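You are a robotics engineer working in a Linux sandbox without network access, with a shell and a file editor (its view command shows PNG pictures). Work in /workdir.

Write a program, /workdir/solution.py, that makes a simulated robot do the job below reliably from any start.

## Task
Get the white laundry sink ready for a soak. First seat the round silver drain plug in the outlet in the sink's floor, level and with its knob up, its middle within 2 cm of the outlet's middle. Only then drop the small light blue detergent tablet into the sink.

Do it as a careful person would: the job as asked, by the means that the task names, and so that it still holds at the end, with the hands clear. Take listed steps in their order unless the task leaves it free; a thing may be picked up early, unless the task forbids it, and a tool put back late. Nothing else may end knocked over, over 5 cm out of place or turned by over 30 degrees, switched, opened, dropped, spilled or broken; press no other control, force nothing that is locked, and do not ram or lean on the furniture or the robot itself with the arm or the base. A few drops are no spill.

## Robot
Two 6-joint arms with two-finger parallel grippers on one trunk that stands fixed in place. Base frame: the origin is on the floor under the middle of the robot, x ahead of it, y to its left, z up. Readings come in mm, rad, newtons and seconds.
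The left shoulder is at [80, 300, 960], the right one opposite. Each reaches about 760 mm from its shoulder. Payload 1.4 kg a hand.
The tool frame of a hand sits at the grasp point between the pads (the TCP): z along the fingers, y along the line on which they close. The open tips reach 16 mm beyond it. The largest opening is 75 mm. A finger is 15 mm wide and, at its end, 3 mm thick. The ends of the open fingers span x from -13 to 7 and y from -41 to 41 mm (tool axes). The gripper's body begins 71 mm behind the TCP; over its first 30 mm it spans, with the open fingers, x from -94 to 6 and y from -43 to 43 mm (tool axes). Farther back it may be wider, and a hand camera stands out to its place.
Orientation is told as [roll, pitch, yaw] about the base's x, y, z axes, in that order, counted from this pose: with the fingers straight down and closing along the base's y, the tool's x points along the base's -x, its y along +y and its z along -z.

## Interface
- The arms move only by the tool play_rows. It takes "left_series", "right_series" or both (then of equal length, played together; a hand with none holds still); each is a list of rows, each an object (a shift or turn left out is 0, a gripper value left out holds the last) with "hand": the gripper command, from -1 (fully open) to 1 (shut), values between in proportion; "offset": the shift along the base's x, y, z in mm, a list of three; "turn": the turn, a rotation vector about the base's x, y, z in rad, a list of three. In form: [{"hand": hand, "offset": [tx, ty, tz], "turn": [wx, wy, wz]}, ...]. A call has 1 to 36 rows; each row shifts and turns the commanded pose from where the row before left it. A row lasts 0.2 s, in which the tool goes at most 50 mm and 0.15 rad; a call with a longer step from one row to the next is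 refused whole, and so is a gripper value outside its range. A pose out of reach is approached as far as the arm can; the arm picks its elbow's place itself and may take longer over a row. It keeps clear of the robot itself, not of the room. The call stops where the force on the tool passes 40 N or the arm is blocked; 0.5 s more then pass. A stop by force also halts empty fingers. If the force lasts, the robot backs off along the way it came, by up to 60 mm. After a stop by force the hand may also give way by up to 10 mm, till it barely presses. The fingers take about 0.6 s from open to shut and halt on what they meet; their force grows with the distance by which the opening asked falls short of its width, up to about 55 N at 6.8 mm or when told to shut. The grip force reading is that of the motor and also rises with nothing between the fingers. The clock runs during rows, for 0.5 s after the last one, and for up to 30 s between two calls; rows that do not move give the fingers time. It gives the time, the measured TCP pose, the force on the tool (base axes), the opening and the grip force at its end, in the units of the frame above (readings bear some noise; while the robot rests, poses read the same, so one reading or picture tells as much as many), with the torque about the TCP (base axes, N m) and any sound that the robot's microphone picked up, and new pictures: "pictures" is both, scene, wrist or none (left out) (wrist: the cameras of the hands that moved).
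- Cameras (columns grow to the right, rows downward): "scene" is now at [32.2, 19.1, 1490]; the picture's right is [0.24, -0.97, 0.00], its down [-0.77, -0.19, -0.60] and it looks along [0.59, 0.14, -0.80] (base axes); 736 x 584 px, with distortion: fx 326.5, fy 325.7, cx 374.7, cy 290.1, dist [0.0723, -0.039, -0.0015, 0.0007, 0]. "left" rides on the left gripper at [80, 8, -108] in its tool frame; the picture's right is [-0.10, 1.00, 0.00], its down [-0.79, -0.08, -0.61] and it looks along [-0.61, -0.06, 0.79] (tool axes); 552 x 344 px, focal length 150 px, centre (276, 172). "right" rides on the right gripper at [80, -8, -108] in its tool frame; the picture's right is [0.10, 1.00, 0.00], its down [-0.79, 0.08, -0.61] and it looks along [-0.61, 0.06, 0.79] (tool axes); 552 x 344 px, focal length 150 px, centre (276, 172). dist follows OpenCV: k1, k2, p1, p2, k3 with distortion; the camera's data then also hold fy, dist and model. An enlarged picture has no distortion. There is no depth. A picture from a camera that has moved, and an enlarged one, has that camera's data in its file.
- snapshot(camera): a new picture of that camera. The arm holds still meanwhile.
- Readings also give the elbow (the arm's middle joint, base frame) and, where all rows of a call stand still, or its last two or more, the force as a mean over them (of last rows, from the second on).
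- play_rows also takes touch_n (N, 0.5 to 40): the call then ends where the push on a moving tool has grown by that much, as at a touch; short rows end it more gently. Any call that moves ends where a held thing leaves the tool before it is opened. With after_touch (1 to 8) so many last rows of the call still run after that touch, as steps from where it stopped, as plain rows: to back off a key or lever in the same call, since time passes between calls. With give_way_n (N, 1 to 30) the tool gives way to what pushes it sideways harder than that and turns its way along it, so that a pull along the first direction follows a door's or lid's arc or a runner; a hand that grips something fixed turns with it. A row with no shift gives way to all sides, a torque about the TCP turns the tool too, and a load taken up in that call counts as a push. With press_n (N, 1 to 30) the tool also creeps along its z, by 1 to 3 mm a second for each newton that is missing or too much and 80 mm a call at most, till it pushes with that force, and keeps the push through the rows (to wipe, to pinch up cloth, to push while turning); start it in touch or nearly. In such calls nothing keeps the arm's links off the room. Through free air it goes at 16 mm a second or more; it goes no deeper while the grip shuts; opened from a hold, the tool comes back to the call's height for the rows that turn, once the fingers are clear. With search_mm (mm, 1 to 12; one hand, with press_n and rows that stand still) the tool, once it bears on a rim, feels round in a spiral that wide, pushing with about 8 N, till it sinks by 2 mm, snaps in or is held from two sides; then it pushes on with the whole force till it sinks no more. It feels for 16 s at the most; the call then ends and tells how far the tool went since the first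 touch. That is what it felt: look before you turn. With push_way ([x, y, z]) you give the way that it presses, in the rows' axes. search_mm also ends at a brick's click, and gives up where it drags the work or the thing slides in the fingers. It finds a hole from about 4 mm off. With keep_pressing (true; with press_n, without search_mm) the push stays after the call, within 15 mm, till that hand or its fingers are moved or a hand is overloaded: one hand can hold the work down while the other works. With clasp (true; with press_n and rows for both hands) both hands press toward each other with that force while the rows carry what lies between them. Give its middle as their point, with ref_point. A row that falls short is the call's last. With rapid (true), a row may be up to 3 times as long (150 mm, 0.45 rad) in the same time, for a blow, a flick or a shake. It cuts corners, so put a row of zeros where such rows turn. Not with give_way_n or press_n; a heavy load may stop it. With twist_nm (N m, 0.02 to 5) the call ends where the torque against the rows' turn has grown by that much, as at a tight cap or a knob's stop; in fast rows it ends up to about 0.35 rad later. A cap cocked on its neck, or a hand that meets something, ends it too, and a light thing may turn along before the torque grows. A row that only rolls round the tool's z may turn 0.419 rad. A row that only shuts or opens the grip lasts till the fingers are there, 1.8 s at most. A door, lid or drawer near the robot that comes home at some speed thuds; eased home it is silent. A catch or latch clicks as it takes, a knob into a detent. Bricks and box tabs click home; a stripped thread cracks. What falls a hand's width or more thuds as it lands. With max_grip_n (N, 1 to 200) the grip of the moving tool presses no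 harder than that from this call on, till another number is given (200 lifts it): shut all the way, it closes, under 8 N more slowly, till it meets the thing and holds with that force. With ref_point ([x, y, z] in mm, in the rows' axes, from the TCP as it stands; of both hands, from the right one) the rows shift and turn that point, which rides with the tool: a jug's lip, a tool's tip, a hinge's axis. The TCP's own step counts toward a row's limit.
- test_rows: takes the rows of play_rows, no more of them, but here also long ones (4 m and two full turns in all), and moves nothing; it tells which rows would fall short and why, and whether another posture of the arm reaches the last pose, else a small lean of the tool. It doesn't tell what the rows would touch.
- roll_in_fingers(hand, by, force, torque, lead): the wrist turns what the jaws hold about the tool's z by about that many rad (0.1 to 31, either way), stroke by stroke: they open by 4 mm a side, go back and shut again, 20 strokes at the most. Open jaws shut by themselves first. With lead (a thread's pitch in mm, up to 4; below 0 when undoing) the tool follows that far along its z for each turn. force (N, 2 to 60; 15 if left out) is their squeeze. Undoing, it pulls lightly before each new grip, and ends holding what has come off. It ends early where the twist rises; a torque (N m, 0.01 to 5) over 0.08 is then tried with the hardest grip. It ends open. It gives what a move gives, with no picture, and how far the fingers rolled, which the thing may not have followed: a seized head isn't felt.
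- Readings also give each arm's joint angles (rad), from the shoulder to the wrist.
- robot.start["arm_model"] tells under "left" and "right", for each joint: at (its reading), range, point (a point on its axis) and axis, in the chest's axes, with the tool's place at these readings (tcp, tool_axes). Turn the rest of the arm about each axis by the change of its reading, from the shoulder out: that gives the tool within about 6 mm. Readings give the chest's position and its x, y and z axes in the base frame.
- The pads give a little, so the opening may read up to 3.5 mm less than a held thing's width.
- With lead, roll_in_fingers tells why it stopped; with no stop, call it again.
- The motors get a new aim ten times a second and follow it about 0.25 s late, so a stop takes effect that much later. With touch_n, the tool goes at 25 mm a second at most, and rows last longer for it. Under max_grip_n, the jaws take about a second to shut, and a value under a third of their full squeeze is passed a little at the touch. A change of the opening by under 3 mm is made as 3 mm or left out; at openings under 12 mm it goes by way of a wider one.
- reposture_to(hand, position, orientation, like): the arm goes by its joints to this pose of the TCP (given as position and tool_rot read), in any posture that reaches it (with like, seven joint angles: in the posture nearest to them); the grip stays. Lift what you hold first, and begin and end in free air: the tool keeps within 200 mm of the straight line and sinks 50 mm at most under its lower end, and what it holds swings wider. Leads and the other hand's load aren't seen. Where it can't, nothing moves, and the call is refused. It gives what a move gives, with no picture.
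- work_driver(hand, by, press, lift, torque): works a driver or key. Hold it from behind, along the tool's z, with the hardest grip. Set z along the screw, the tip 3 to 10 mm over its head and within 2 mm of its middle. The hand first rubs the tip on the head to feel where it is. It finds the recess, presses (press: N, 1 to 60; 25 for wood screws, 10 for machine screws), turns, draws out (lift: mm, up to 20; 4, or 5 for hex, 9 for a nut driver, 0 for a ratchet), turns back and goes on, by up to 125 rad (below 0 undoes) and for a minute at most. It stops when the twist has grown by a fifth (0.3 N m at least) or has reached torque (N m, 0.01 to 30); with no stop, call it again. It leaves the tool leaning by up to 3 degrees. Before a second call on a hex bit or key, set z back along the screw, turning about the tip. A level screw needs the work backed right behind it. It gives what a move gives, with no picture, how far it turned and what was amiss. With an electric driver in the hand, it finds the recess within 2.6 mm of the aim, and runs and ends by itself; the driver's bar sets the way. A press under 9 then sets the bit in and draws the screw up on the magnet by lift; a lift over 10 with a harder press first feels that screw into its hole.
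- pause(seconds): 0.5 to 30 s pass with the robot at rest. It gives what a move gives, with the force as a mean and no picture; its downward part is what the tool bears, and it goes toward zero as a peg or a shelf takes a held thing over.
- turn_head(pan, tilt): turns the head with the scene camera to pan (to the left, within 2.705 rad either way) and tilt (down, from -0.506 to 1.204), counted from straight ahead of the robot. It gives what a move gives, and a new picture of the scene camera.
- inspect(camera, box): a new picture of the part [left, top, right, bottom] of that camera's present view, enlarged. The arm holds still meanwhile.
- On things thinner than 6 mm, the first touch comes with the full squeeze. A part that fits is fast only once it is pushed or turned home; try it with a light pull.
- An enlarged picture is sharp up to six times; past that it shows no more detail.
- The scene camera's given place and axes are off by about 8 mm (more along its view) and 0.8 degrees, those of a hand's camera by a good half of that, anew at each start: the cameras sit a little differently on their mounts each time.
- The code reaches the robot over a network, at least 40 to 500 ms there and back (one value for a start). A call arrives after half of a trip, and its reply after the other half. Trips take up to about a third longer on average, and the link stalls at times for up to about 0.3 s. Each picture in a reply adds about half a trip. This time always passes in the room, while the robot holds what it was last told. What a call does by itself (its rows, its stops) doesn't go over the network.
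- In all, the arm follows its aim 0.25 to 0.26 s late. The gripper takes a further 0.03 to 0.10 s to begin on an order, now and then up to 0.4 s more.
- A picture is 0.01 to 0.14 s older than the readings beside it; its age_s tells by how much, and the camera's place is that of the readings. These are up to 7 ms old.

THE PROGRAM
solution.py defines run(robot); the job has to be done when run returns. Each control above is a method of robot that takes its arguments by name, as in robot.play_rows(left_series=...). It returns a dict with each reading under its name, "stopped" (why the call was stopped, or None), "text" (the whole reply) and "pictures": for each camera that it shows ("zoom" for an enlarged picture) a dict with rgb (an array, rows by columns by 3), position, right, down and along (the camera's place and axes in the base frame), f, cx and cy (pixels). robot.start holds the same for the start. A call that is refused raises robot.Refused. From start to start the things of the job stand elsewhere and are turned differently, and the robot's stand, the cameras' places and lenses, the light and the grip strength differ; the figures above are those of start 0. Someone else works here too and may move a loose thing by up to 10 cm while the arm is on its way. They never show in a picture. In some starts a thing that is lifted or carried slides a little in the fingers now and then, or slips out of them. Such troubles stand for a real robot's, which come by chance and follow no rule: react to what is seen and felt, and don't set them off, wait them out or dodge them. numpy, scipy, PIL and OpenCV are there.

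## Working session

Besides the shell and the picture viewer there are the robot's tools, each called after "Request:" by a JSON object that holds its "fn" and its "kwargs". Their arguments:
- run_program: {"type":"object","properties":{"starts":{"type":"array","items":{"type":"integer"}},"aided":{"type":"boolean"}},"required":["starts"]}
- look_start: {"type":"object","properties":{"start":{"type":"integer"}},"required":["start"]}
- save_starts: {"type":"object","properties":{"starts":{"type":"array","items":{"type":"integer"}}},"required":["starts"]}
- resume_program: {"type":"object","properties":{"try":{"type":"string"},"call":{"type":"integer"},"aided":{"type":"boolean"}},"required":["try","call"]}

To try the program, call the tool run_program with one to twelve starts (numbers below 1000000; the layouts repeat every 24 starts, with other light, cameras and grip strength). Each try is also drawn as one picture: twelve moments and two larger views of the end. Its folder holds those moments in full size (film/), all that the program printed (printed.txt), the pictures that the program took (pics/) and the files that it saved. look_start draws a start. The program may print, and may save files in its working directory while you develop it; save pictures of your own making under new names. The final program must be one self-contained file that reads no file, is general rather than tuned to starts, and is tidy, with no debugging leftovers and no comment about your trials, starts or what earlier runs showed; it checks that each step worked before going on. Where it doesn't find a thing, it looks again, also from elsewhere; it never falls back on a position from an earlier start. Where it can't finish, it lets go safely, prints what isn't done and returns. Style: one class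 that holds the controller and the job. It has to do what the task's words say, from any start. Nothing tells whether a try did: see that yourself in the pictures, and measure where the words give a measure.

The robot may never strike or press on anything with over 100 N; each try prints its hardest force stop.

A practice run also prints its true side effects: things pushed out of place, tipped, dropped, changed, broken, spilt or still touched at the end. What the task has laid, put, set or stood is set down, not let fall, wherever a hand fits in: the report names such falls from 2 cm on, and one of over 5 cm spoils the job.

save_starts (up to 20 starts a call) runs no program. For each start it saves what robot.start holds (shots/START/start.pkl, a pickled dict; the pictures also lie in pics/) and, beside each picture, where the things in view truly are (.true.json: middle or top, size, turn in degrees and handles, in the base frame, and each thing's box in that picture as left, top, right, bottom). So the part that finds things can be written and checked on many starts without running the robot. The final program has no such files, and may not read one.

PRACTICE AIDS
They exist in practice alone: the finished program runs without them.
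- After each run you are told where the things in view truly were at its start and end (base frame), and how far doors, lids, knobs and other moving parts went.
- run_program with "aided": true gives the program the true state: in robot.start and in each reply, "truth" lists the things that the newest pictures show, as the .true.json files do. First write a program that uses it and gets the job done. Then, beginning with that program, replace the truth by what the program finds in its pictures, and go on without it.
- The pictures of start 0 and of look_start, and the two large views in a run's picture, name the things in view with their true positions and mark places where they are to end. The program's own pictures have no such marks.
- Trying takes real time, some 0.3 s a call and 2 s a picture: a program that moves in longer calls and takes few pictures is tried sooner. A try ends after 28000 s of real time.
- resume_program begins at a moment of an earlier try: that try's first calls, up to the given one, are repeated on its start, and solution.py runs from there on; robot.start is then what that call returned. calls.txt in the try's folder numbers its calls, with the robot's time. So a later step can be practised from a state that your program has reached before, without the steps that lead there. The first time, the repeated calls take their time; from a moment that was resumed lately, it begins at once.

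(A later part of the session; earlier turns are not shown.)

Request:
{"fn": "run_program", "kwargs": {"starts": [10,0], "aided": true}}

```text
start 10: the program ran to its end; ended at 139 s after 76 calls; force stops 0; side effects: none; picture: runs/013_start10/film.png
truly, at the start (base frame, mm): plug middle [620.0, 1.0, 563.0], turned -173.0 degrees; laundry sink plug hole top [575.0, 150.0, 550.0], turned -90.0 degrees; detergent tablet middle [655.0, -336.0, 868.0], turned -48.0 degrees; laundry sink inside top [545.0, 150.0, 550.0], turned -90.0 degrees; bath soap box middle [560.0, -508.0, 875.0], turned -90.0 degrees; pink tower drawer middle [597.0, -380.0, 729.0], slid to 0.0 (shut 0.0, open 281.0); bath soap box middle [612.0, -281.0, 681.0], turned -91.0 degrees; bath soap box middle [610.0, -378.0, 681.0], turned -88.0 degrees; lantern switch middle [705.0, -310.0, 889.0], turned to -0.0 degrees (shut 0.0, open 50.0); bath soap box middle [678.0, -281.0, 681.0], turned -88.0 degrees; bath soap box middle [676.0, -377.0, 681.0], turned -90.0 degrees; emergency lantern middle [760.0, -310.0, 980.0], turned -90.0 degrees; green tower drawer middle [597.0, -380.0, 521.0], slid to 0.0 (shut 0.0, open 281.0)
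truly, at the end (base frame, mm): plug middle [577.0, 146.0, 565.0], turned -168.0 degrees; laundry sink plug hole top [575.0, 150.0, 550.0], turned -90.0 degrees; detergent tablet middle [505.0, -4.0, 558.0], turned -32.0 degrees; laundry sink inside top [545.0, 150.0, 550.0], turned -90.0 degrees; bath soap box middle [560.0, -508.0, 875.0], turned -90.0 degrees; pink tower drawer middle [597.0, -380.0, 729.0], slid to 0.0 (shut 0.0, open 281.0); lantern switch middle [707.0, -312.0, 889.0], turned to -0.0 degrees (shut 0.0, open 50.0); bath soap box middle [612.0, -281.0, 681.0], turned -91.0 degrees; bath soap box middle [610.0, -378.0, 681.0], turned -88.0 degrees; emergency lantern middle [763.0, -311.0, 980.0], turned -89.0 degrees; bath soap box middle [612.0, -474.0, 681.0], turned -91.0 degrees; tap spout middle [769.0, 150.0, 1130.0], turned to 0.0 degrees (shut 0.0, open 60.0)
truly, parts that move: pink tower drawer slides from 0 (shut) to 281 (open) mm: 0 at the start, 0 to 0 on the way, 0 at the end; lantern switch turns from 0 (shut) to 50 (open) degrees: -0 at the start, -0 to -0 on the way, -0 at the end; green tower drawer slides from 0 (shut) to 281 (open) mm: 0 at the start, 0 to 0 on the way, 0 at the end; tap spout turns from 0 (shut) to 60 (open) degrees: 0 at the start, 0 to 0 on the way, 0 at the end; hot tap turns from 0 (shut) to 85 (open) degrees: 0 at the start, 0 to 0 on the way, 0 at the end; cold tap turns from 0 (shut) to 85 (open) degrees: 0 at the start, 0 to 0 on the way, 0 at the end
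solution.py:85: RuntimeWarning: invalid value encountered in arccos
  depth = np.interp(np.arccos(-axes[..., 2:, 2]), [.8, .95], GRIPS[name].depths)
The plug is seated and the tablet lies in the sink.
t 139.0 stops 1 takes 3

start 0: the program ran to its end; ended at 179 s after 97 calls; force stops 0; side effects: none; picture: runs/013_start0/film.png
truly, at the start (base frame, mm): plug middle [463.0, 156.0, 563.0], turned 155.0 degrees; laundry sink plug hole top [575.0, 200.0, 550.0], turned -90.0 degrees; detergent tablet middle [581.0, -209.0, 868.0], turned 44.0 degrees; laundry sink inside top [545.0, 200.0, 550.0], turned -90.0 degrees; bath soap box middle [560.0, -453.0, 875.0], turned -90.0 degrees; pink tower drawer middle [597.0, -330.0, 729.0], slid to 0.0 (shut 0.0, open 281.0); bath soap box middle [610.0, -328.0, 681.0], turned -88.0 degrees; bath soap box middle [612.0, -231.0, 681.0], turned -91.0 degrees; lantern switch middle [705.0, -260.0, 889.0], turned to -0.0 degrees (shut 0.0, open 50.0); bath soap box middle [676.0, -327.0, 681.0], turned -90.0 degrees; bath soap box middle [678.0, -231.0, 681.0], turned -88.0 degrees; emergency lantern middle [760.0, -260.0, 980.0], turned -90.0 degrees; green tower drawer middle [597.0, -330.0, 521.0], slid to 0.0 (shut 0.0, open 281.0); emergency lantern cord middle [833.0, -396.0, 928.0]
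truly, at the end (base frame, mm): plug middle [580.0, 197.0, 563.0], turned 146.0 degrees; laundry sink plug hole top [575.0, 200.0, 550.0], turned -90.0 degrees; detergent tablet middle [487.0, 66.0, 558.0], turned 28.0 degrees; laundry sink inside top [545.0, 200.0, 550.0], turned -90.0 degrees; bath soap box middle [560.0, -453.0, 875.0], turned -90.0 degrees; pink tower drawer middle [597.0, -330.0, 729.0], slid to 0.0 (shut 0.0, open 281.0); lantern switch middle [705.0, -260.0, 889.0], turned to -0.0 degrees (shut 0.0, open 50.0); bath soap box middle [610.0, -328.0, 681.0], turned -88.0 degrees; bath soap box middle [612.0, -231.0, 681.0], turned -91.0 degrees; bath soap box middle [612.0, -424.0, 681.0], turned -91.0 degrees; emergency lantern middle [760.0, -260.0, 980.0], turned -90.0 degrees; tap spout middle [769.0, 200.0, 1130.0], turned to 0.0 degrees (shut 0.0, open 60.0); hot tap middle [847.0, 264.0, 931.0], turned to 0.0 degrees (shut 0.0, open 85.0); emergency lantern cord middle [833.0, -396.0, 928.0]
truly, parts that move: pink tower drawer slides from 0 (shut) to 281 (open) mm: 0 at the start, 0 to 0 on the way, 0 at the end; lantern switch turns from 0 (shut) to 50 (open) degrees: -0 at the start, -0 to -0 on the way, -0 at the end; green tower drawer slides from 0 (shut) to 281 (open) mm: 0 at the start, 0 to 0 on the way, 0 at the end; hot tap turns from 0 (shut) to 85 (open) degrees: 0 at the start, 0 to 0 on the way, 0 at the end; tap spout turns from 0 (shut) to 60 (open) degrees: 0 at the start, 0 to 0 on the way, 0 at the end; cold tap turns from 0 (shut) to 85 (open) degrees: 0 at the start, 0 to 0 on the way, 0 at the end
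solution.py:85: RuntimeWarning: invalid value encountered in arccos
  depth = np.interp(np.arccos(-axes[..., 2:, 2]), [.8, .95], GRIPS[name].depths)
The plug is seated and the tablet lies in the sink.
t 178.7 stops 1 takes 4
```

```bash
cd /workdir && cat core.py
```

```text
"""Seat the drain plug in the laundry sink's outlet, then drop the detergent tablet into the sink.

Lengths are in mm and angles in rad. The head camera finds the sink. Each hand finds its thing with its
own camera, which it calibrates on the way from its fingertips and from seeing a thing from several sides.
Grips and paths are chosen with a model of the arm made of balls and a model of the room made of boxes.
"""
from collections import Counter
from types import SimpleNamespace

import cv2
import numpy as np
from scipy.optimize import least_squares
from scipy.spatial.transform import Rotation

UP = np.array([0., 0., 1.])

# The robot.
SHOULDERS = {"left": np.array([60., 300., 960.]), "right": np.array([60., -300., 960.])}
UPPER_ARM, FOREARM, ELBOW_BEND, WRIST_LINK = 264., 252.3, .24, 73.8
WRIST_IN_TOOL = np.array([-44., 0., -166.7])
JOINT_LOW = np.array([-2.58, -1.53, .04, -1.53, -1.53, -2.05])
JOINT_HIGH = np.array([3.01, 2.05, 3.05, 1.53, 1.53, 2.05])
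USUAL_OFFSETS = np.radians([.8, .8, 1.2, 3.5, 3.5, 3.5])
FINGERS_DOWN = np.diag([-1., 1., -1.])
FULL_OPENING = 75.

# The room, measured from the middle of the sink's floor. A box is its low and its high corner.
FLOOR_HEIGHT, RIM_HEIGHT = 550., 300.
FLOOR_HALF, RIM_HALF = np.array([217., 252.]), np.array([241., 276.])
OUTLET_IN_SINK, WITHIN_BOTH_REACHES = np.array([30., 0., 0.]), np.array([-70., -120., 0.])
TOWER = np.array([[-50., -730., -550.], [370., -345., 310.]])
FIXTURES = np.array([
    [[237., -280., 200.], [380., 280., 312.]],  # deck behind the basin
    [[265., -115., 300.], [345., 115., 460.]],  # taps
    [[110., -45., 440.], [360., 45., 760.]],  # spout
    [[-115., -730., -550.], [370., -345., 240.]],  # drawers with their handles
    [[-200., -1500., -550.], [-90., -645., 1500.]],  # open door
    [[370., -1500., -550.], [500., 1500., 1500.]],  # wall
])
SOAP_HEIGHT, LANTERN_HEIGHT = 32., 260.

# The things of the job.
TABLET_SIZE, TABLET_ROUNDING = np.array([36., 26., 16.]), 2.5
KNOB_OPENING, SEAT_TOLERANCE, DROP_HEIGHT = 44., 12., 8.
KNOB_TILTS = np.radians(np.arange(0, 57, 1.5))
# The point to grip lies `height` over the thing's mark. It is taken some way beyond the TCP: by the first of
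# `depths` as a rule, and by the second where the hand leans far forward to gain reach.
GRIPS = {"plug": SimpleNamespace(height=23.5, depths=(7., 12.), narrowest=6., widest=24., force=35),
         "tablet": SimpleNamespace(height=3.5, depths=(10., 10.), narrowest=11., widest=43., force=15)}

# Looking poses: place over the sink's floor, yaw and tilt of the hand.
SINK_LOOKOUTS = {"left": [((-90, 30, 335), 0., .15), ((-70, -80, 240), -.4, .3), ((-70, 110, 300), .4, .2)],
                 "right": [((-90, -150, 340), .5, .4), ((-60, -110, 210), .8, .6), ((-20, -170, 300), .3, .5)]}
TOWER_LOOKOUTS = [((-40, -470, 495), 0., .6), ((-30, -370, 440), -.35, .6), ((-20, -520, 450), .1, .5)]

WANTED_MARGIN, LEAST_MARGIN = 30., 5.
HOVER_HEIGHTS, CARRY_HEIGHT = (75., 30.), 28.
LEAST_SCORE = .045
ATTEMPTS = 8


def unit(vector):
    return vector / np.linalg.norm(vector, axis=-1, keepdims=True)


def grid(*axes):
    return np.stack(np.meshgrid(*axes, indexing="ij"), -1).astype(float)


def turned(rotation_vector):
    return Rotation.from_rotvec(rotation_vector).as_matrix()


def turn_between(start, end):
    return Rotation.from_matrix(end @ np.swapaxes(start, -1, -2)).as_rotvec()


def pointing(yaw, tilt):
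    """Tool axes with a level closing line and the fingers leaning forward from straight down by tilt."""
    return turned(np.multiply.outer(yaw, UP)) @ turned(np.multiply.outer(tilt, [0., -1., 0.])) @ FINGERS_DOWN


def grip_place(name, mark, axes):
    """Where the TCP has to be to hold a thing. A plug's mark is under its middle, a tablet's in its middle."""
    depth = np.interp(np.arccos(-axes[..., 2:, 2]), [.8, .95], GRIPS[name].depths)
    return mark + GRIPS[name].height * UP - depth * axes[..., 2]


def curve(start, goal, bends, count):
    """Poses from start to goal; bends (3 x 5) bow the line by sine waves in x, y, z, yaw and tilt."""
    share = np.linspace(0, 1, count)[:, None]
    bow = np.sin(np.pi * share * [1, 2, 3]) @ bends
    places = start[0] + share * (goal[0] - start[0]) + bow[:, :3]
    axes = turned(share * turn_between(start[1], goal[1])) @ start[1]
    return places, turned(bow[:, 3:4] * UP) @ axes @ turned(bow[:, 4:] * [0, 1, 0])


def arm_joints(mount, places, axes):
    """Joint angles for each tool pose, and how much farther the arm could stretch."""
    wrist = places + axes @ WRIST_IN_TOOL - mount
    swing = np.arctan2(wrist[:, 1], wrist[:, 0])
    out = np.c_[np.cos(swing), np.sin(swing), 0 * swing]
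    fingers = axes[:, :, 2]
    pitch = np.arctan2((fingers * out).sum(1), fingers[:, 2]) % (2 * np.pi)
    ahead = (wrist * out).sum(1) - 20 - WRIST_LINK * np.sin(pitch)
    above = wrist[:, 2] - WRIST_LINK * np.cos(pitch)
    span = np.hypot(ahead, above)
    bend = np.arccos(np.clip((span ** 2 - UPPER_ARM ** 2 - FOREARM ** 2) / (2 * UPPER_ARM * FOREARM), -1, 1))
    shoulder = np.arctan2(ahead, above) - np.arctan2(FOREARM * np.sin(bend), UPPER_ARM + FOREARM * np.cos(bend))
    elbow = bend + ELBOW_BEND
    sideways = np.arcsin(np.clip((fingers * np.cross(UP, out)).sum(1), -1, 1))
    unrolled = np.cos(pitch)[:, None] * out - np.sin(pitch)[:, None] * UP
    roll = np.arctan2((np.cross(unrolled, axes[:, :, 0]) * fingers).sum(1), (unrolled * axes[:, :, 0]).sum(1))
    return np.c_[swing, shoulder, elbow, pitch - shoulder - elbow, sideways, roll], UPPER_ARM + FOREARM - span


def arm_links(mount, joints):
    """Tool poses for the joint angles, and balls (centres, radius) that fill the arm's links."""
    swing, shoulder, elbow, wrist, sideways, roll = joints.T[:, :, None]
    out = np.c_[np.cos(swing), np.sin(swing), 0 * swing]
    across = np.cross(UP, out)

    def leaning(angle):
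        return np.sin(angle) * out + np.cos(angle) * UP

    pitch = shoulder + elbow + wrist
    upper, fore, unrolled = leaning(shoulder), leaning(shoulder + elbow), leaning(pitch + np.pi / 2)
    at_elbow = mount + 20 * out + UPPER_ARM * upper
    at_wrist = at_elbow + FOREARM * leaning(shoulder + elbow - ELBOW_BEND)
    at_hand = at_wrist + WRIST_LINK * leaning(pitch)
    z = np.cos(sideways) * leaning(pitch) + np.sin(sideways) * across
    x = np.cos(roll) * unrolled + np.sin(roll) * np.cross(z, unrolled)
    axes = np.stack([x, np.cross(z, x), z], 2)
    balls = [(at_elbow - back * upper, 50) for back in (45, 95)]
    balls += [(at_wrist - back * fore, 30) for back in (50, 85, 120, 160)]
    balls += [(at_elbow + aside * across, 56) for aside in (-10, 10)]
    balls += [(at_wrist - 205 * fore + aside * across, 32) for aside in (-16, 16)]
    balls += [(at_wrist, 42), (at_hand - 10 * unrolled, 40), (at_hand - 50 * unrolled, 34)]
    return at_hand - axes @ WRIST_IN_TOOL, axes, balls


def hand_balls(side, opening):
    """Balls (x, y, z, radius) in tool axes that fill the hand and its camera; the last two are the fingertips."""
    half = opening / 2
    body = [(-44, 0, -135, 32), (-44, 0, -105, 32), (88, 8 if side == "left" else -8, -116, 17), (30, 0, -120, 10)]
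    finger = [(-80, 25, -80, 18), (-66, half + 18, -78, 22), (-22, half + 18, -72, 22), (-22, half + 14, -42, 20),
              (-8, half + 5, -12, 10), (0, half + 2, 9, 9)]
    return np.array(body + [(x, sign * y, z, radius) for x, y, z, radius in finger for sign in (-1, 1)], float)


def box_distance(points, box):
    """Distance from a box, negative inside it."""
    beyond = np.maximum(box[0] - points, points - box[1])
    return np.linalg.norm(np.maximum(beyond, 0), axis=-1) + np.minimum(beyond.max(-1), 0)


def off_basin_wall(points):
    """Level distance from the middle of the basin's sloping wall, negative inside it."""
    corner_radius = 45
    half = RIM_HALF - 20 * np.clip(1 - points[..., 2:] / RIM_HEIGHT, 0, 1) - corner_radius
    return box_distance(points[..., :2], (-half, half)) - corner_radius


def as_view(picture):
    return SimpleNamespace(rgb=picture["rgb"], origin=np.array(picture["position"], float), focal=picture["f"],
                           axes=np.array([picture[way] for way in ("right", "down", "along")], float),
                           centre=np.array([picture["cx"], picture["cy"]]))


def project(view, points):
    local = (points - view.origin) @ view.axes.T
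    return view.focal * local[..., :2] / np.maximum(local[..., 2:], 1.) + view.centre


def pixels_per_mm(view, points):
    return view.focal / max(np.median((points - view.origin) @ view.axes[2]), 50.)


def on_level(view, pixels, height):
    """Where the rays through the pixels meet a level plane below the camera."""
    rays = np.c_[(pixels - view.centre) / view.focal, np.ones(len(pixels))] @ view.axes
    return view.origin + rays * (height - view.origin[2]) / np.minimum(rays[:, 2:], -1e-6)


def sample(image, pixels):
    return cv2.remap(image, (pixels - .5).astype(np.float32), None, cv2.INTER_LINEAR)


def disc(radius):
    return cv2.getStructuringElement(cv2.MORPH_ELLIPSE, (2 * int(radius) + 1,) * 2)


def patch(centre, half_x, half_y):
    """A level grid of places around a centre."""
    return centre + grid(np.arange(-half_x, half_x + 1, 2), np.arange(-half_y, half_y + 1, 2), [0])[:, :, 0]


def circles(*rings):
    """Points and tangents of level circles, each given as (radius, height, number of points)."""
    parts = []
    for radius, height, count in rings:
        angle = np.linspace(0, 2 * np.pi, count, endpoint=False)
        outward = np.c_[np.cos(angle), np.sin(angle), 0 * angle]
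        parts.append(np.stack([radius * outward + height * UP, np.cross(UP, outward)], 1))
    return np.concatenate(parts)


def polyline(*corners):
    """Points and tangents along straight lines through the corners."""
    parts = []
    for start, end in zip(np.array(corners[:-1], float), np.array(corners[1:], float)):
        count = int(np.linalg.norm(end - start) / 1.5) + 1
        points = start + np.outer((np.arange(count) + .5) / count, end - start)
        parts.append(np.stack([points, np.tile(unit(end - start), (count, 1))], 1))
    return np.concatenate(parts)


# A shape is its edges, points on its face, and what it counts when these points are black.
SHAPES = {
    "plug": (circles((33.8, 4, 64), (27.5, 6.4, 16), (6, 8, 12), (8, 26, 12), (9.5, 23, 12)),
             circles((18, 7, 8), (24, 7, 12), (29, 5, 12))[:, 0], -.1),
    "outlet": (circles((20.4, 2, 28), (30.2, 0, 40), (44.5, 1, 40)), circles((25.3, 1, 24))[:, 0], .05),
}
FINGER_EDGE = polyline((-17, 37.5, 2.5), (-6, 37.5, 15.8), (7, 37.5, 16.5), (7, 40, 16.5), (7, 43, -1.5), (7, 46, -12))
FINGER_EDGES = np.concatenate([FINGER_EDGE, FINGER_EDGE * [1, -1, 1]])


def brightness_slopes(grey, blur):
    """Slopes at one scale, with strong edges toned down so that faint ones count too."""
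    band = cv2.GaussianBlur(grey, (0, 0), blur) - cv2.GaussianBlur(grey, (0, 0), 3 * blur)
    slopes = np.dstack([cv2.Sobel(band, cv2.CV_32F, 1, 0), cv2.Sobel(band, cv2.CV_32F, 0, 1)]) * (blur / 8)
    return slopes / (1 + np.linalg.norm(slopes, axis=2, keepdims=True) / .05) ** .75


def shape_scores(view, slopes, black, shape, places):
    """How well the picture's edges follow the shape's edges, for the shape put at each place."""
    edges, face, black_worth = shape
    scores = []
    for part in np.array_split(places.reshape(-1, 1, 3), places.size // 10000 + 1):
        pixels = project(view, part + edges[:, 0])
        tangent = unit(project(view, part + edges.sum(1)) - pixels)
        slope = sample(slopes, pixels)
        across = abs(slope[..., 0] * tangent[..., 1] - slope[..., 1] * tangent[..., 0])
        along = abs((slope * tangent).sum(-1))
        blackness = sample(black, project(view, part + face)).mean(1)
        scores.append((np.sqrt(across + .002) - np.sqrt(along + .002)).mean(1) + black_worth * blackness)
    return np.concatenate(scores).reshape(places.shape[:-1])


def fit_shape(view, shape, places):
    """Score and place of the shape's best match, begun on a grid of places and refined in depth too."""
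    scale = pixels_per_mm(view, places)
    grey = np.log(view.rgb.astype(np.float32).mean(2) + 12)
    darker = cv2.morphologyEx(cv2.blur(grey, (3, 3)), cv2.MORPH_BLACKHAT, np.ones((int(16 * scale) | 1,) * 2))
    black = cv2.morphologyEx((darker > .95).astype(np.float32), cv2.MORPH_OPEN, disc(1.2 * scale))
    coarse, middle, fine = (brightness_slopes(grey, max(.9, blur * scale)) for blur in (1.1, .6, .35))
    if shape[2] < 0:
        coarse *= 1 - cv2.dilate(black, disc(3.3 * scale))[..., None]
    scores = shape_scores(view, coarse, black, shape, places)
    peaks = scores == cv2.dilate(scores, np.ones((7, 7)))
    matches = []
    for place in places[peaks][np.argsort(-scores[peaks])[:5]]:
        ray = place - view.origin
        aside = unit(np.cross(ray, view.axes[1]))
        ways = np.array([aside, unit(np.cross(ray, aside)), ray / 55])
        for slopes, step, count in ((middle, .8, 7), (fine, .25, 4)):
            tries = place + step * grid(*[np.arange(-count, count + 1)] * 3).reshape(-1, 3) @ ways
            scores = shape_scores(view, slopes, black, shape, tries)
            place = tries[scores.argmax()]
        matches.append((scores.max(), place))
    return max(matches, key=lambda match: match[0])


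def fit_rim(view):
    """Score, middle of the floor and yaw of the sink whose bright rim best matches the picture."""
    step = 2.5
    places = grid(np.arange(100, 1100, step), np.arange(-500, 800, step), [FLOOR_HEIGHT + RIM_HEIGHT])[:, :, 0]
    from_above = sample(np.log(view.rgb.min(2).astype(np.float32) + 12), project(view, places))
    ridges = cv2.morphologyEx(cv2.GaussianBlur(from_above, (0, 0), .8), cv2.MORPH_TOPHAT, disc(3))
    ridges = np.clip(ridges / .08, 0, 1)
    around = grid(*[np.arange(-400, 401, step)] * 2, [RIM_HEIGHT])[:, :, 0]
    matches = []
    for yaw in np.radians(np.arange(-20, 21)):
        off = off_basin_wall(around @ turned(yaw * UP))
        line, band = np.exp(-(off / 5) ** 2), np.exp(-(off / 18) ** 2)
        scores = cv2.filter2D(ridges, -1, line / line.sum() - band / band.sum(), borderType=cv2.BORDER_CONSTANT)
        matches.append((scores.max(), places.reshape(-1, 3)[scores.argmax()] - RIM_HEIGHT * UP, yaw))
    return max(matches, key=lambda match: match[0])


def colours(view):
    return cv2.GaussianBlur(view.rgb.astype(np.float32), (0, 0), 1.).transpose(2, 0, 1) + 25


def blobs(mask):
    """Outlines of the patches of a mask, as pixel coordinates."""
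    cleaned = cv2.morphologyEx(mask.astype(np.uint8), cv2.MORPH_OPEN, disc(2))
    found = cv2.findContours(cleaned, cv2.RETR_EXTERNAL, cv2.CHAIN_APPROX_NONE)[0]
    return [outline[:, 0].astype(np.float32) + .5 for outline in found]


def fit_block(view, outline, guess, lit_layers):
    """Misfit, middle and yaw of the rounded block of the tablet's size whose lit part has the outline."""
< truncated lines 305-647 >
...nd.sightings.append(sighting)
        offsets, marks, misfit = self.adjust(hand)
        if misfit > 4.5 and name != "outlet":
            hand.moves[name] += 1
            sighting.label = (name, hand.moves[name])
            offsets, marks, misfit = self.adjust(hand)
        hand.offsets, hand.mount = offsets, self.mount_for(hand, offsets)
        hand.marks.update({label[0]: mark for label, mark in sorted(marks.items())})
        if self.looks_at(hand, "outlet"):
            hand.sink = hand.marks["outlet"] - self.sink_axes @ OUTLET_IN_SINK
        hand.sink = np.r_[hand.sink[:2], FLOOR_HEIGHT + hand.marks[name][2] - sighting.height]

    def adjust(self, hand):
        """The offsets and the things' places that agree best with all sightings, and the newest thing's misfit."""
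        newest = {sighting.label: sighting for sighting in hand.sightings}
        which = np.array([list(newest).index(sighting.label) for sighting in hand.sightings])
        joints = np.array([sighting.joints for sighting in hand.sightings])
        seen = np.array([sighting.seen for sighting in hand.sightings])
        heights = np.array([sighting.height for sighting in newest.values()])
        is_outlet = np.array([name == "outlet" for name, _ in newest])
        rays, distances = unit(seen - hand.eye), np.linalg.norm(seen - hand.eye, axis=1)
        # The joints' play differs from pose to pose, so sightings from far off count less.
        slack = .6 + .003 * distances + 1.5 * np.linalg.norm(joints - joints[-1], axis=1) ** .5
        depth_share = np.array([.04 if sighting.label[0] == "tablet" else .02 for sighting in hand.sightings])

        def misfits(values):
            offsets, marks = values[:6], values[6:].reshape(-1, 3)
            places, axes, _ = arm_links(self.mount_for(hand, offsets), joints + offsets)
            miss = np.einsum("ni,nij->nj", marks[which] - places, axes) - seen
            deep = (miss * rays).sum(1)
            misses = np.c_[(miss - deep[:, None] * rays) / slack[:, None], deep / np.hypot(slack, depth_share * distances)]
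            raised = marks[:, 2] - heights
            return np.r_[misses.ravel(), raised.mean() / 3.5, (raised - raised.mean()) / 2,
                         (marks[is_outlet] - self.outlet_from_head)[:, :2].ravel() / 18, offsets / USUAL_OFFSETS]

        fit = least_squares(misfits, np.concatenate([hand.offsets, *(s.guess for s in newest.values())]), x_scale="jac")
        per_sighting = np.linalg.norm(fit.fun[:4 * len(which)].reshape(-1, 4), axis=1)
        return fit.x[:6], dict(zip(newest, fit.x[6:].reshape(-1, 3))), per_sighting[which == which[-1]].max()

    def sink_floor(self, hand, height=0.):
        return self.in_room(hand, patch(height * UP, *FLOOR_HALF))

    def tower_top(self, hand, height=0.):
        middle = np.r_[TOWER.mean(0)[:2], TOWER[1, 2] + height]
        return self.in_room(hand, patch(middle, *(TOWER[1, :2] - TOWER[0, :2]) / 2))

    def map_clutter(self, hand):
        """Boxes round the seated plug, and round the pink soap and the red lantern in all pictures of the tower."""
        shot = self.shoot(hand, self.tower_top(hand))
        self.tower_shots += [shot] if shot else []
        hand.clutter = [OUTLET_IN_SINK + np.array([[-40., -40., 0.], [40., 40., 28.]])]
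        for view in (self.view_of(hand, *shot) for shot in self.tower_shots):
            red, green, blue = colours(view)
            for kind, height in ((blue > 1.12 * green, SOAP_HEIGHT), (blue <= 1.12 * green, LANTERN_HEIGHT)):
                for outline in blobs(kind & (red > 1.7 * green)):
                    foot = self.in_sink_frame(hand, on_level(view, outline, hand.sink[2] + TOWER[1, 2]))
                    box = np.array([foot.min(0), foot.max(0) + height * UP])
                    if box_distance(np.median(foot, 0)[:2], TOWER[:, :2]) < 0 and 30 < np.ptp(foot[:, 1]) < 250:
                        hand.clutter.append(box)

    # ---- The sink and the plug

    def find_sink(self):
        """Finds the basin's rim and the outlet within it with the head camera."""
        for pan, tilt in ((.1, .95), (.4, 1.05), (-.25, 1.05), (.1, .7)):
            self.head_view = as_view(self.robot.turn_head(pan=pan, tilt=tilt)["pictures"]["scene"])
            view = self.enlarge("scene", self.head_view, on_level(
                self.head_view, self.head_view.centre * [[.35, .35], [1.65, 1.65]], FLOOR_HEIGHT))
            score, sink, yaw = fit_rim(view)
            self.sink_axes = turned(yaw * UP)
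            self.outlet_from_head = self.spot_from_head("outlet", sink + self.sink_axes @ OUTLET_IN_SINK, 40)
            if score > .1 and self.outlet_from_head is not None:
                self.left.sink = self.right.sink = sink
                return
        raise RuntimeError("the sink and its outlet are not in sight")

    def spot_from_head(self, name, centre, reach):
        """Where on the sink's floor the head camera sees the thing near the centre, or None."""
        view = self.enlarge("scene", self.head_view, patch(centre, reach + 50, reach + 50))
        if view is None:
            return None
        score, place = fit_shape(view, SHAPES[name], patch(centre, reach, reach))
        return on_level(view, project(view, place[None]), FLOOR_HEIGHT)[0] if score > LEAST_SCORE else None

    def plug_is_seated(self):
        """Checked by the head camera; the model only matches a plug that lies level with its knob up."""
        plug = self.spot_from_head("plug", self.outlet_from_head, 24)
        return plug is not None and np.linalg.norm(plug - self.outlet_from_head) < SEAT_TOLERANCE

    def survey_sink(self, hand):
        """Looks at the sink's floor till the plug is found and the outlet has been seen from two sides."""
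        plug_seen = False
        for lookout in SINK_LOOKOUTS[hand.side] * 2:
            if not self.go_to_lookout(hand, lookout):
                continue
            self.calibrate_eye(hand)
            if self.looks_at(hand, "outlet") == 0:
                self.search(hand, "outlet", patch(self.outlet_from_head, 100, 100))
            elif self.looks_at(hand, "outlet") == 1:
                self.spot(hand, "outlet", 40)
            plug_seen = (plug_seen and self.spot(hand, "plug")) or self.search(hand, "plug", self.sink_floor(hand))
            if plug_seen and self.looks_at(hand, "outlet") >= 2:
                return
        raise RuntimeError("the outlet is not in sight" if plug_seen else "the plug is not in sight")

    def knob_grips(self, hand, centre, tilts=KNOB_TILTS):
        """For each tilt the best tool axes for holding the knob of a plug at this centre, and their worth."""
        angles = grid(tilts, np.radians(np.arange(-150, 151, 6)))
        axes = pointing(angles[..., 1].ravel(), angles[..., 0].ravel())
        worth = self.grip_worth(hand, grip_place("plug", centre, axes), axes, KNOB_OPENING).reshape(len(tilts), -1)
        return axes.reshape(len(tilts), -1, 3, 3)[np.arange(len(tilts)), worth.argmax(1)], worth.max(1)

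    def plug_grips(self, hand, target):
        """Tool axes for taking the plug and for setting it down. They share their tilt, so the plug stays level."""
        taking, taking_worth = self.knob_grips(hand, hand.marks["plug"])
        setting, setting_worth = self.knob_grips(hand, hand.marks[target])
        worth = taking_worth + setting_worth + np.minimum(taking_worth, setting_worth)
        return (taking[worth.argmax()], setting[worth.argmax()]) if worth.max() > -np.inf else (None, None)

    def study_outlet(self):
        """One close look at the outlet, from above the pose in which the plug will be set down."""
        hand = self.left
        axes = self.plug_grips(hand, "outlet")[1]
        if self.looks_at(hand, "outlet") < 3 and axes is not None:
            above = grip_place("plug", hand.marks["outlet"], axes) + 1.4 * HOVER_HEIGHTS[0] * UP
            if self.travel(hand, (above, axes), KNOB_OPENING):
                self.spot(hand, "outlet")

    def move_plug(self, hand, target):
        """Takes the plug by its knob, carries it low and sets it down on the target. False if a step fails."""
        if not self.take(hand, "plug", lambda: (self.plug_grips(hand, target)[0], KNOB_OPENING)):
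            return False
        axes, worth = self.knob_grips(hand, hand.marks[target], [np.arccos(-hand.taken_at[1][2, 2])])
        axes = axes[0] if worth[0] > -np.inf else self.plug_grips(hand, target)[1]
        if axes is None:
            raise RuntimeError(f"the {target} is out of reach")
        place = grip_place("plug", hand.marks[target], axes)
        if not self.carry(hand, "plug", (place + CARRY_HEIGHT * UP, axes), 14.):
            return False
        self.settle(hand, (place + 8 * UP, axes))
        self.glide(hand, (place - 3 * UP, axes), 4.)
        self.release(hand, KNOB_OPENING)
        hand.marks["plug"] = hand.marks[target]
        return self.spot(hand, "plug")

    def plug_needs_relay(self, has_failed):
        """True if the right hand reaches the plug and the left one cannot, or barely can and has failed at it."""
        self.right.sink = self.left.sink
        left, right = (self.knob_grips(hand, self.left.marks["plug"])[1].max() for hand in (self.left, self.right))
        right_can = right > -np.inf and self.right.taken_at is None
        if left == -np.inf and not right_can:
            raise RuntimeError("the plug is out of reach")
        return right_can and (left == -np.inf or (has_failed and left < min(right, LEAST_MARGIN)))

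    def relay_plug(self):
        """The right hand sets the plug down where the left one can take it."""
        hand = self.right
        self.park(self.left)
        self.survey_sink(hand)
        hand.marks["middle of the sink"] = self.in_room(hand, WITHIN_BOTH_REACHES)
        self.move_plug(hand, "middle of the sink")
        self.left.moves["plug"] += 1
        self.park(hand)

    def plug_is_on_outlet(self):
        """By the left hand's sightings."""
        marks = self.left.marks
        return np.linalg.norm((marks["plug"] - marks["outlet"])[:2]) < .6 * SEAT_TOLERANCE

    def seat_plug(self):
        hand = self.left
        for attempt in range(ATTEMPTS):
            self.survey_sink(hand)
            seated = self.plug_is_on_outlet()
            if not seated and self.plug_needs_relay(attempt > 0):
                self.relay_plug()
                continue
            if not seated:
                self.study_outlet()
                if not (self.move_plug(hand, "outlet") and self.plug_is_on_outlet()):
                    continue
            self.park(hand)
            if seated or self.plug_is_seated():
                self.done["plug"] = True
                return
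        raise RuntimeError("the plug would not go into its seat")

    def keep_plug_seated(self):
        if not self.plug_is_seated():
            self.done["plug"] = False
            self.seat_plug()

    # ---- The tablet

    def survey_tower(self):
        """Looks at the tower's top from two sides or more. False if the tablet is not there."""
        hand, seen = self.right, False
        for lookout in TOWER_LOOKOUTS:
            if not self.go_to_lookout(hand, lookout):
                continue
            self.calibrate_eye(hand)
            top = self.tower_top(hand, TABLET_SIZE[2] / 2)
            seen_now = (seen and self.spot(hand, "tablet", 40)) or self.search(hand, "tablet", top)
            self.map_clutter(hand)
            if seen and seen_now:
                break
            seen = seen or seen_now
        return seen

    def tablet_grip(self):
        """Tool axes and opening for taking the tablet across its width or, if that is better, its length."""
        hand, choices = self.right, []
        angles = grid([0, np.pi], np.radians([-12, -6, 0, 6, 12]), np.radians(np.arange(0, 51, 2.5))).reshape(-1, 3)
        for quarter, width in ((0, TABLET_SIZE[1]), (np.pi / 2, TABLET_SIZE[0])):
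            axes = pointing(hand.tablet_yaw + quarter + angles[:, 0] + angles[:, 1], angles[:, 2])
            worth = self.grip_worth(hand, grip_place("tablet", hand.marks["tablet"], axes), axes, width + 26)
            worth -= 25 * abs(angles[:, 1]) + quarter
            choices.append((worth.max(), axes[worth.argmax()], width + 26))
        worth, axes, opening = max(choices, key=lambda choice: choice[0])
        return axes if worth > -np.inf else None, opening

    def put_tablet(self):
        """Lets the tablet go just over the sink's floor, well off the plug. False if it was lost on the way."""
        hand = self.right
        tilt = np.arccos(-self.pose(hand)[1][2, 2])
        choices = grid(np.arange(-150, 61, 30), np.arange(-180, -29, 30), np.radians(np.arange(-60, 121, 10)),
                       tilt + np.radians([-20, -10, 0, 10])).reshape(-1, 4)
        choices = choices[np.linalg.norm(choices[:, :2] - OUTLET_IN_SINK[:2], axis=1) > 110]
        heights = TABLET_SIZE[2] / 2 + DROP_HEIGHT + TABLET_SIZE[0] / 2 * abs(np.sin(choices[:, 3] - tilt))
        centres, axes = self.in_room(hand, np.c_[choices[:, :2], heights]), pointing(choices[:, 2], choices[:, 3])
        places = grip_place("tablet", centres, axes)
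        opening = hand.opening + 24
        worth = self.grip_worth(hand, places, axes, opening) - 15 * abs(choices[:, 3] - tilt)
        best = worth.argmax()
        if worth[best] == -np.inf:
            raise RuntimeError("the sink's floor is out of the right hand's reach")
        if not self.carry(hand, "tablet", (places[best] + CARRY_HEIGHT * UP, axes[best]), 22.):
            return False
        self.glide(hand, (places[best], axes[best]), 7.)
        self.release(hand, opening)
        hand.marks["tablet"] = np.r_[centres[best, :2], hand.sink[2] + TABLET_SIZE[2] / 2]
        return True

    def tablet_is_in_sink(self):
        """Searched for by the left hand, whose camera sees all of the sink's floor."""
        hand = self.left
        found = any(self.go_to_lookout(hand, lookout)
                    and self.search(hand, "tablet", self.sink_floor(hand, TABLET_SIZE[2] / 2))
                    for lookout in SINK_LOOKOUTS["left"])
        self.park(hand)
        return found

    def drop_tablet(self):
        hand = self.right
        hand.sink = self.left.sink
        for _ in range(ATTEMPTS):
            on_tower = self.survey_tower()
            if on_tower and not self.take(hand, "tablet", self.tablet_grip):
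                continue
            if on_tower:
                self.keep_plug_seated()
            seen_in_sink = on_tower and self.put_tablet() and self.spot(hand, "tablet", 40)
            self.park(hand)
            if seen_in_sink or self.tablet_is_in_sink():
                self.done["tablet"] = True
                return
            if not on_tower:
                raise RuntimeError("the tablet is not in sight")
        raise RuntimeError("the tablet could not be carried to the sink")


def run(robot):
    SoakJob(robot).run()
```

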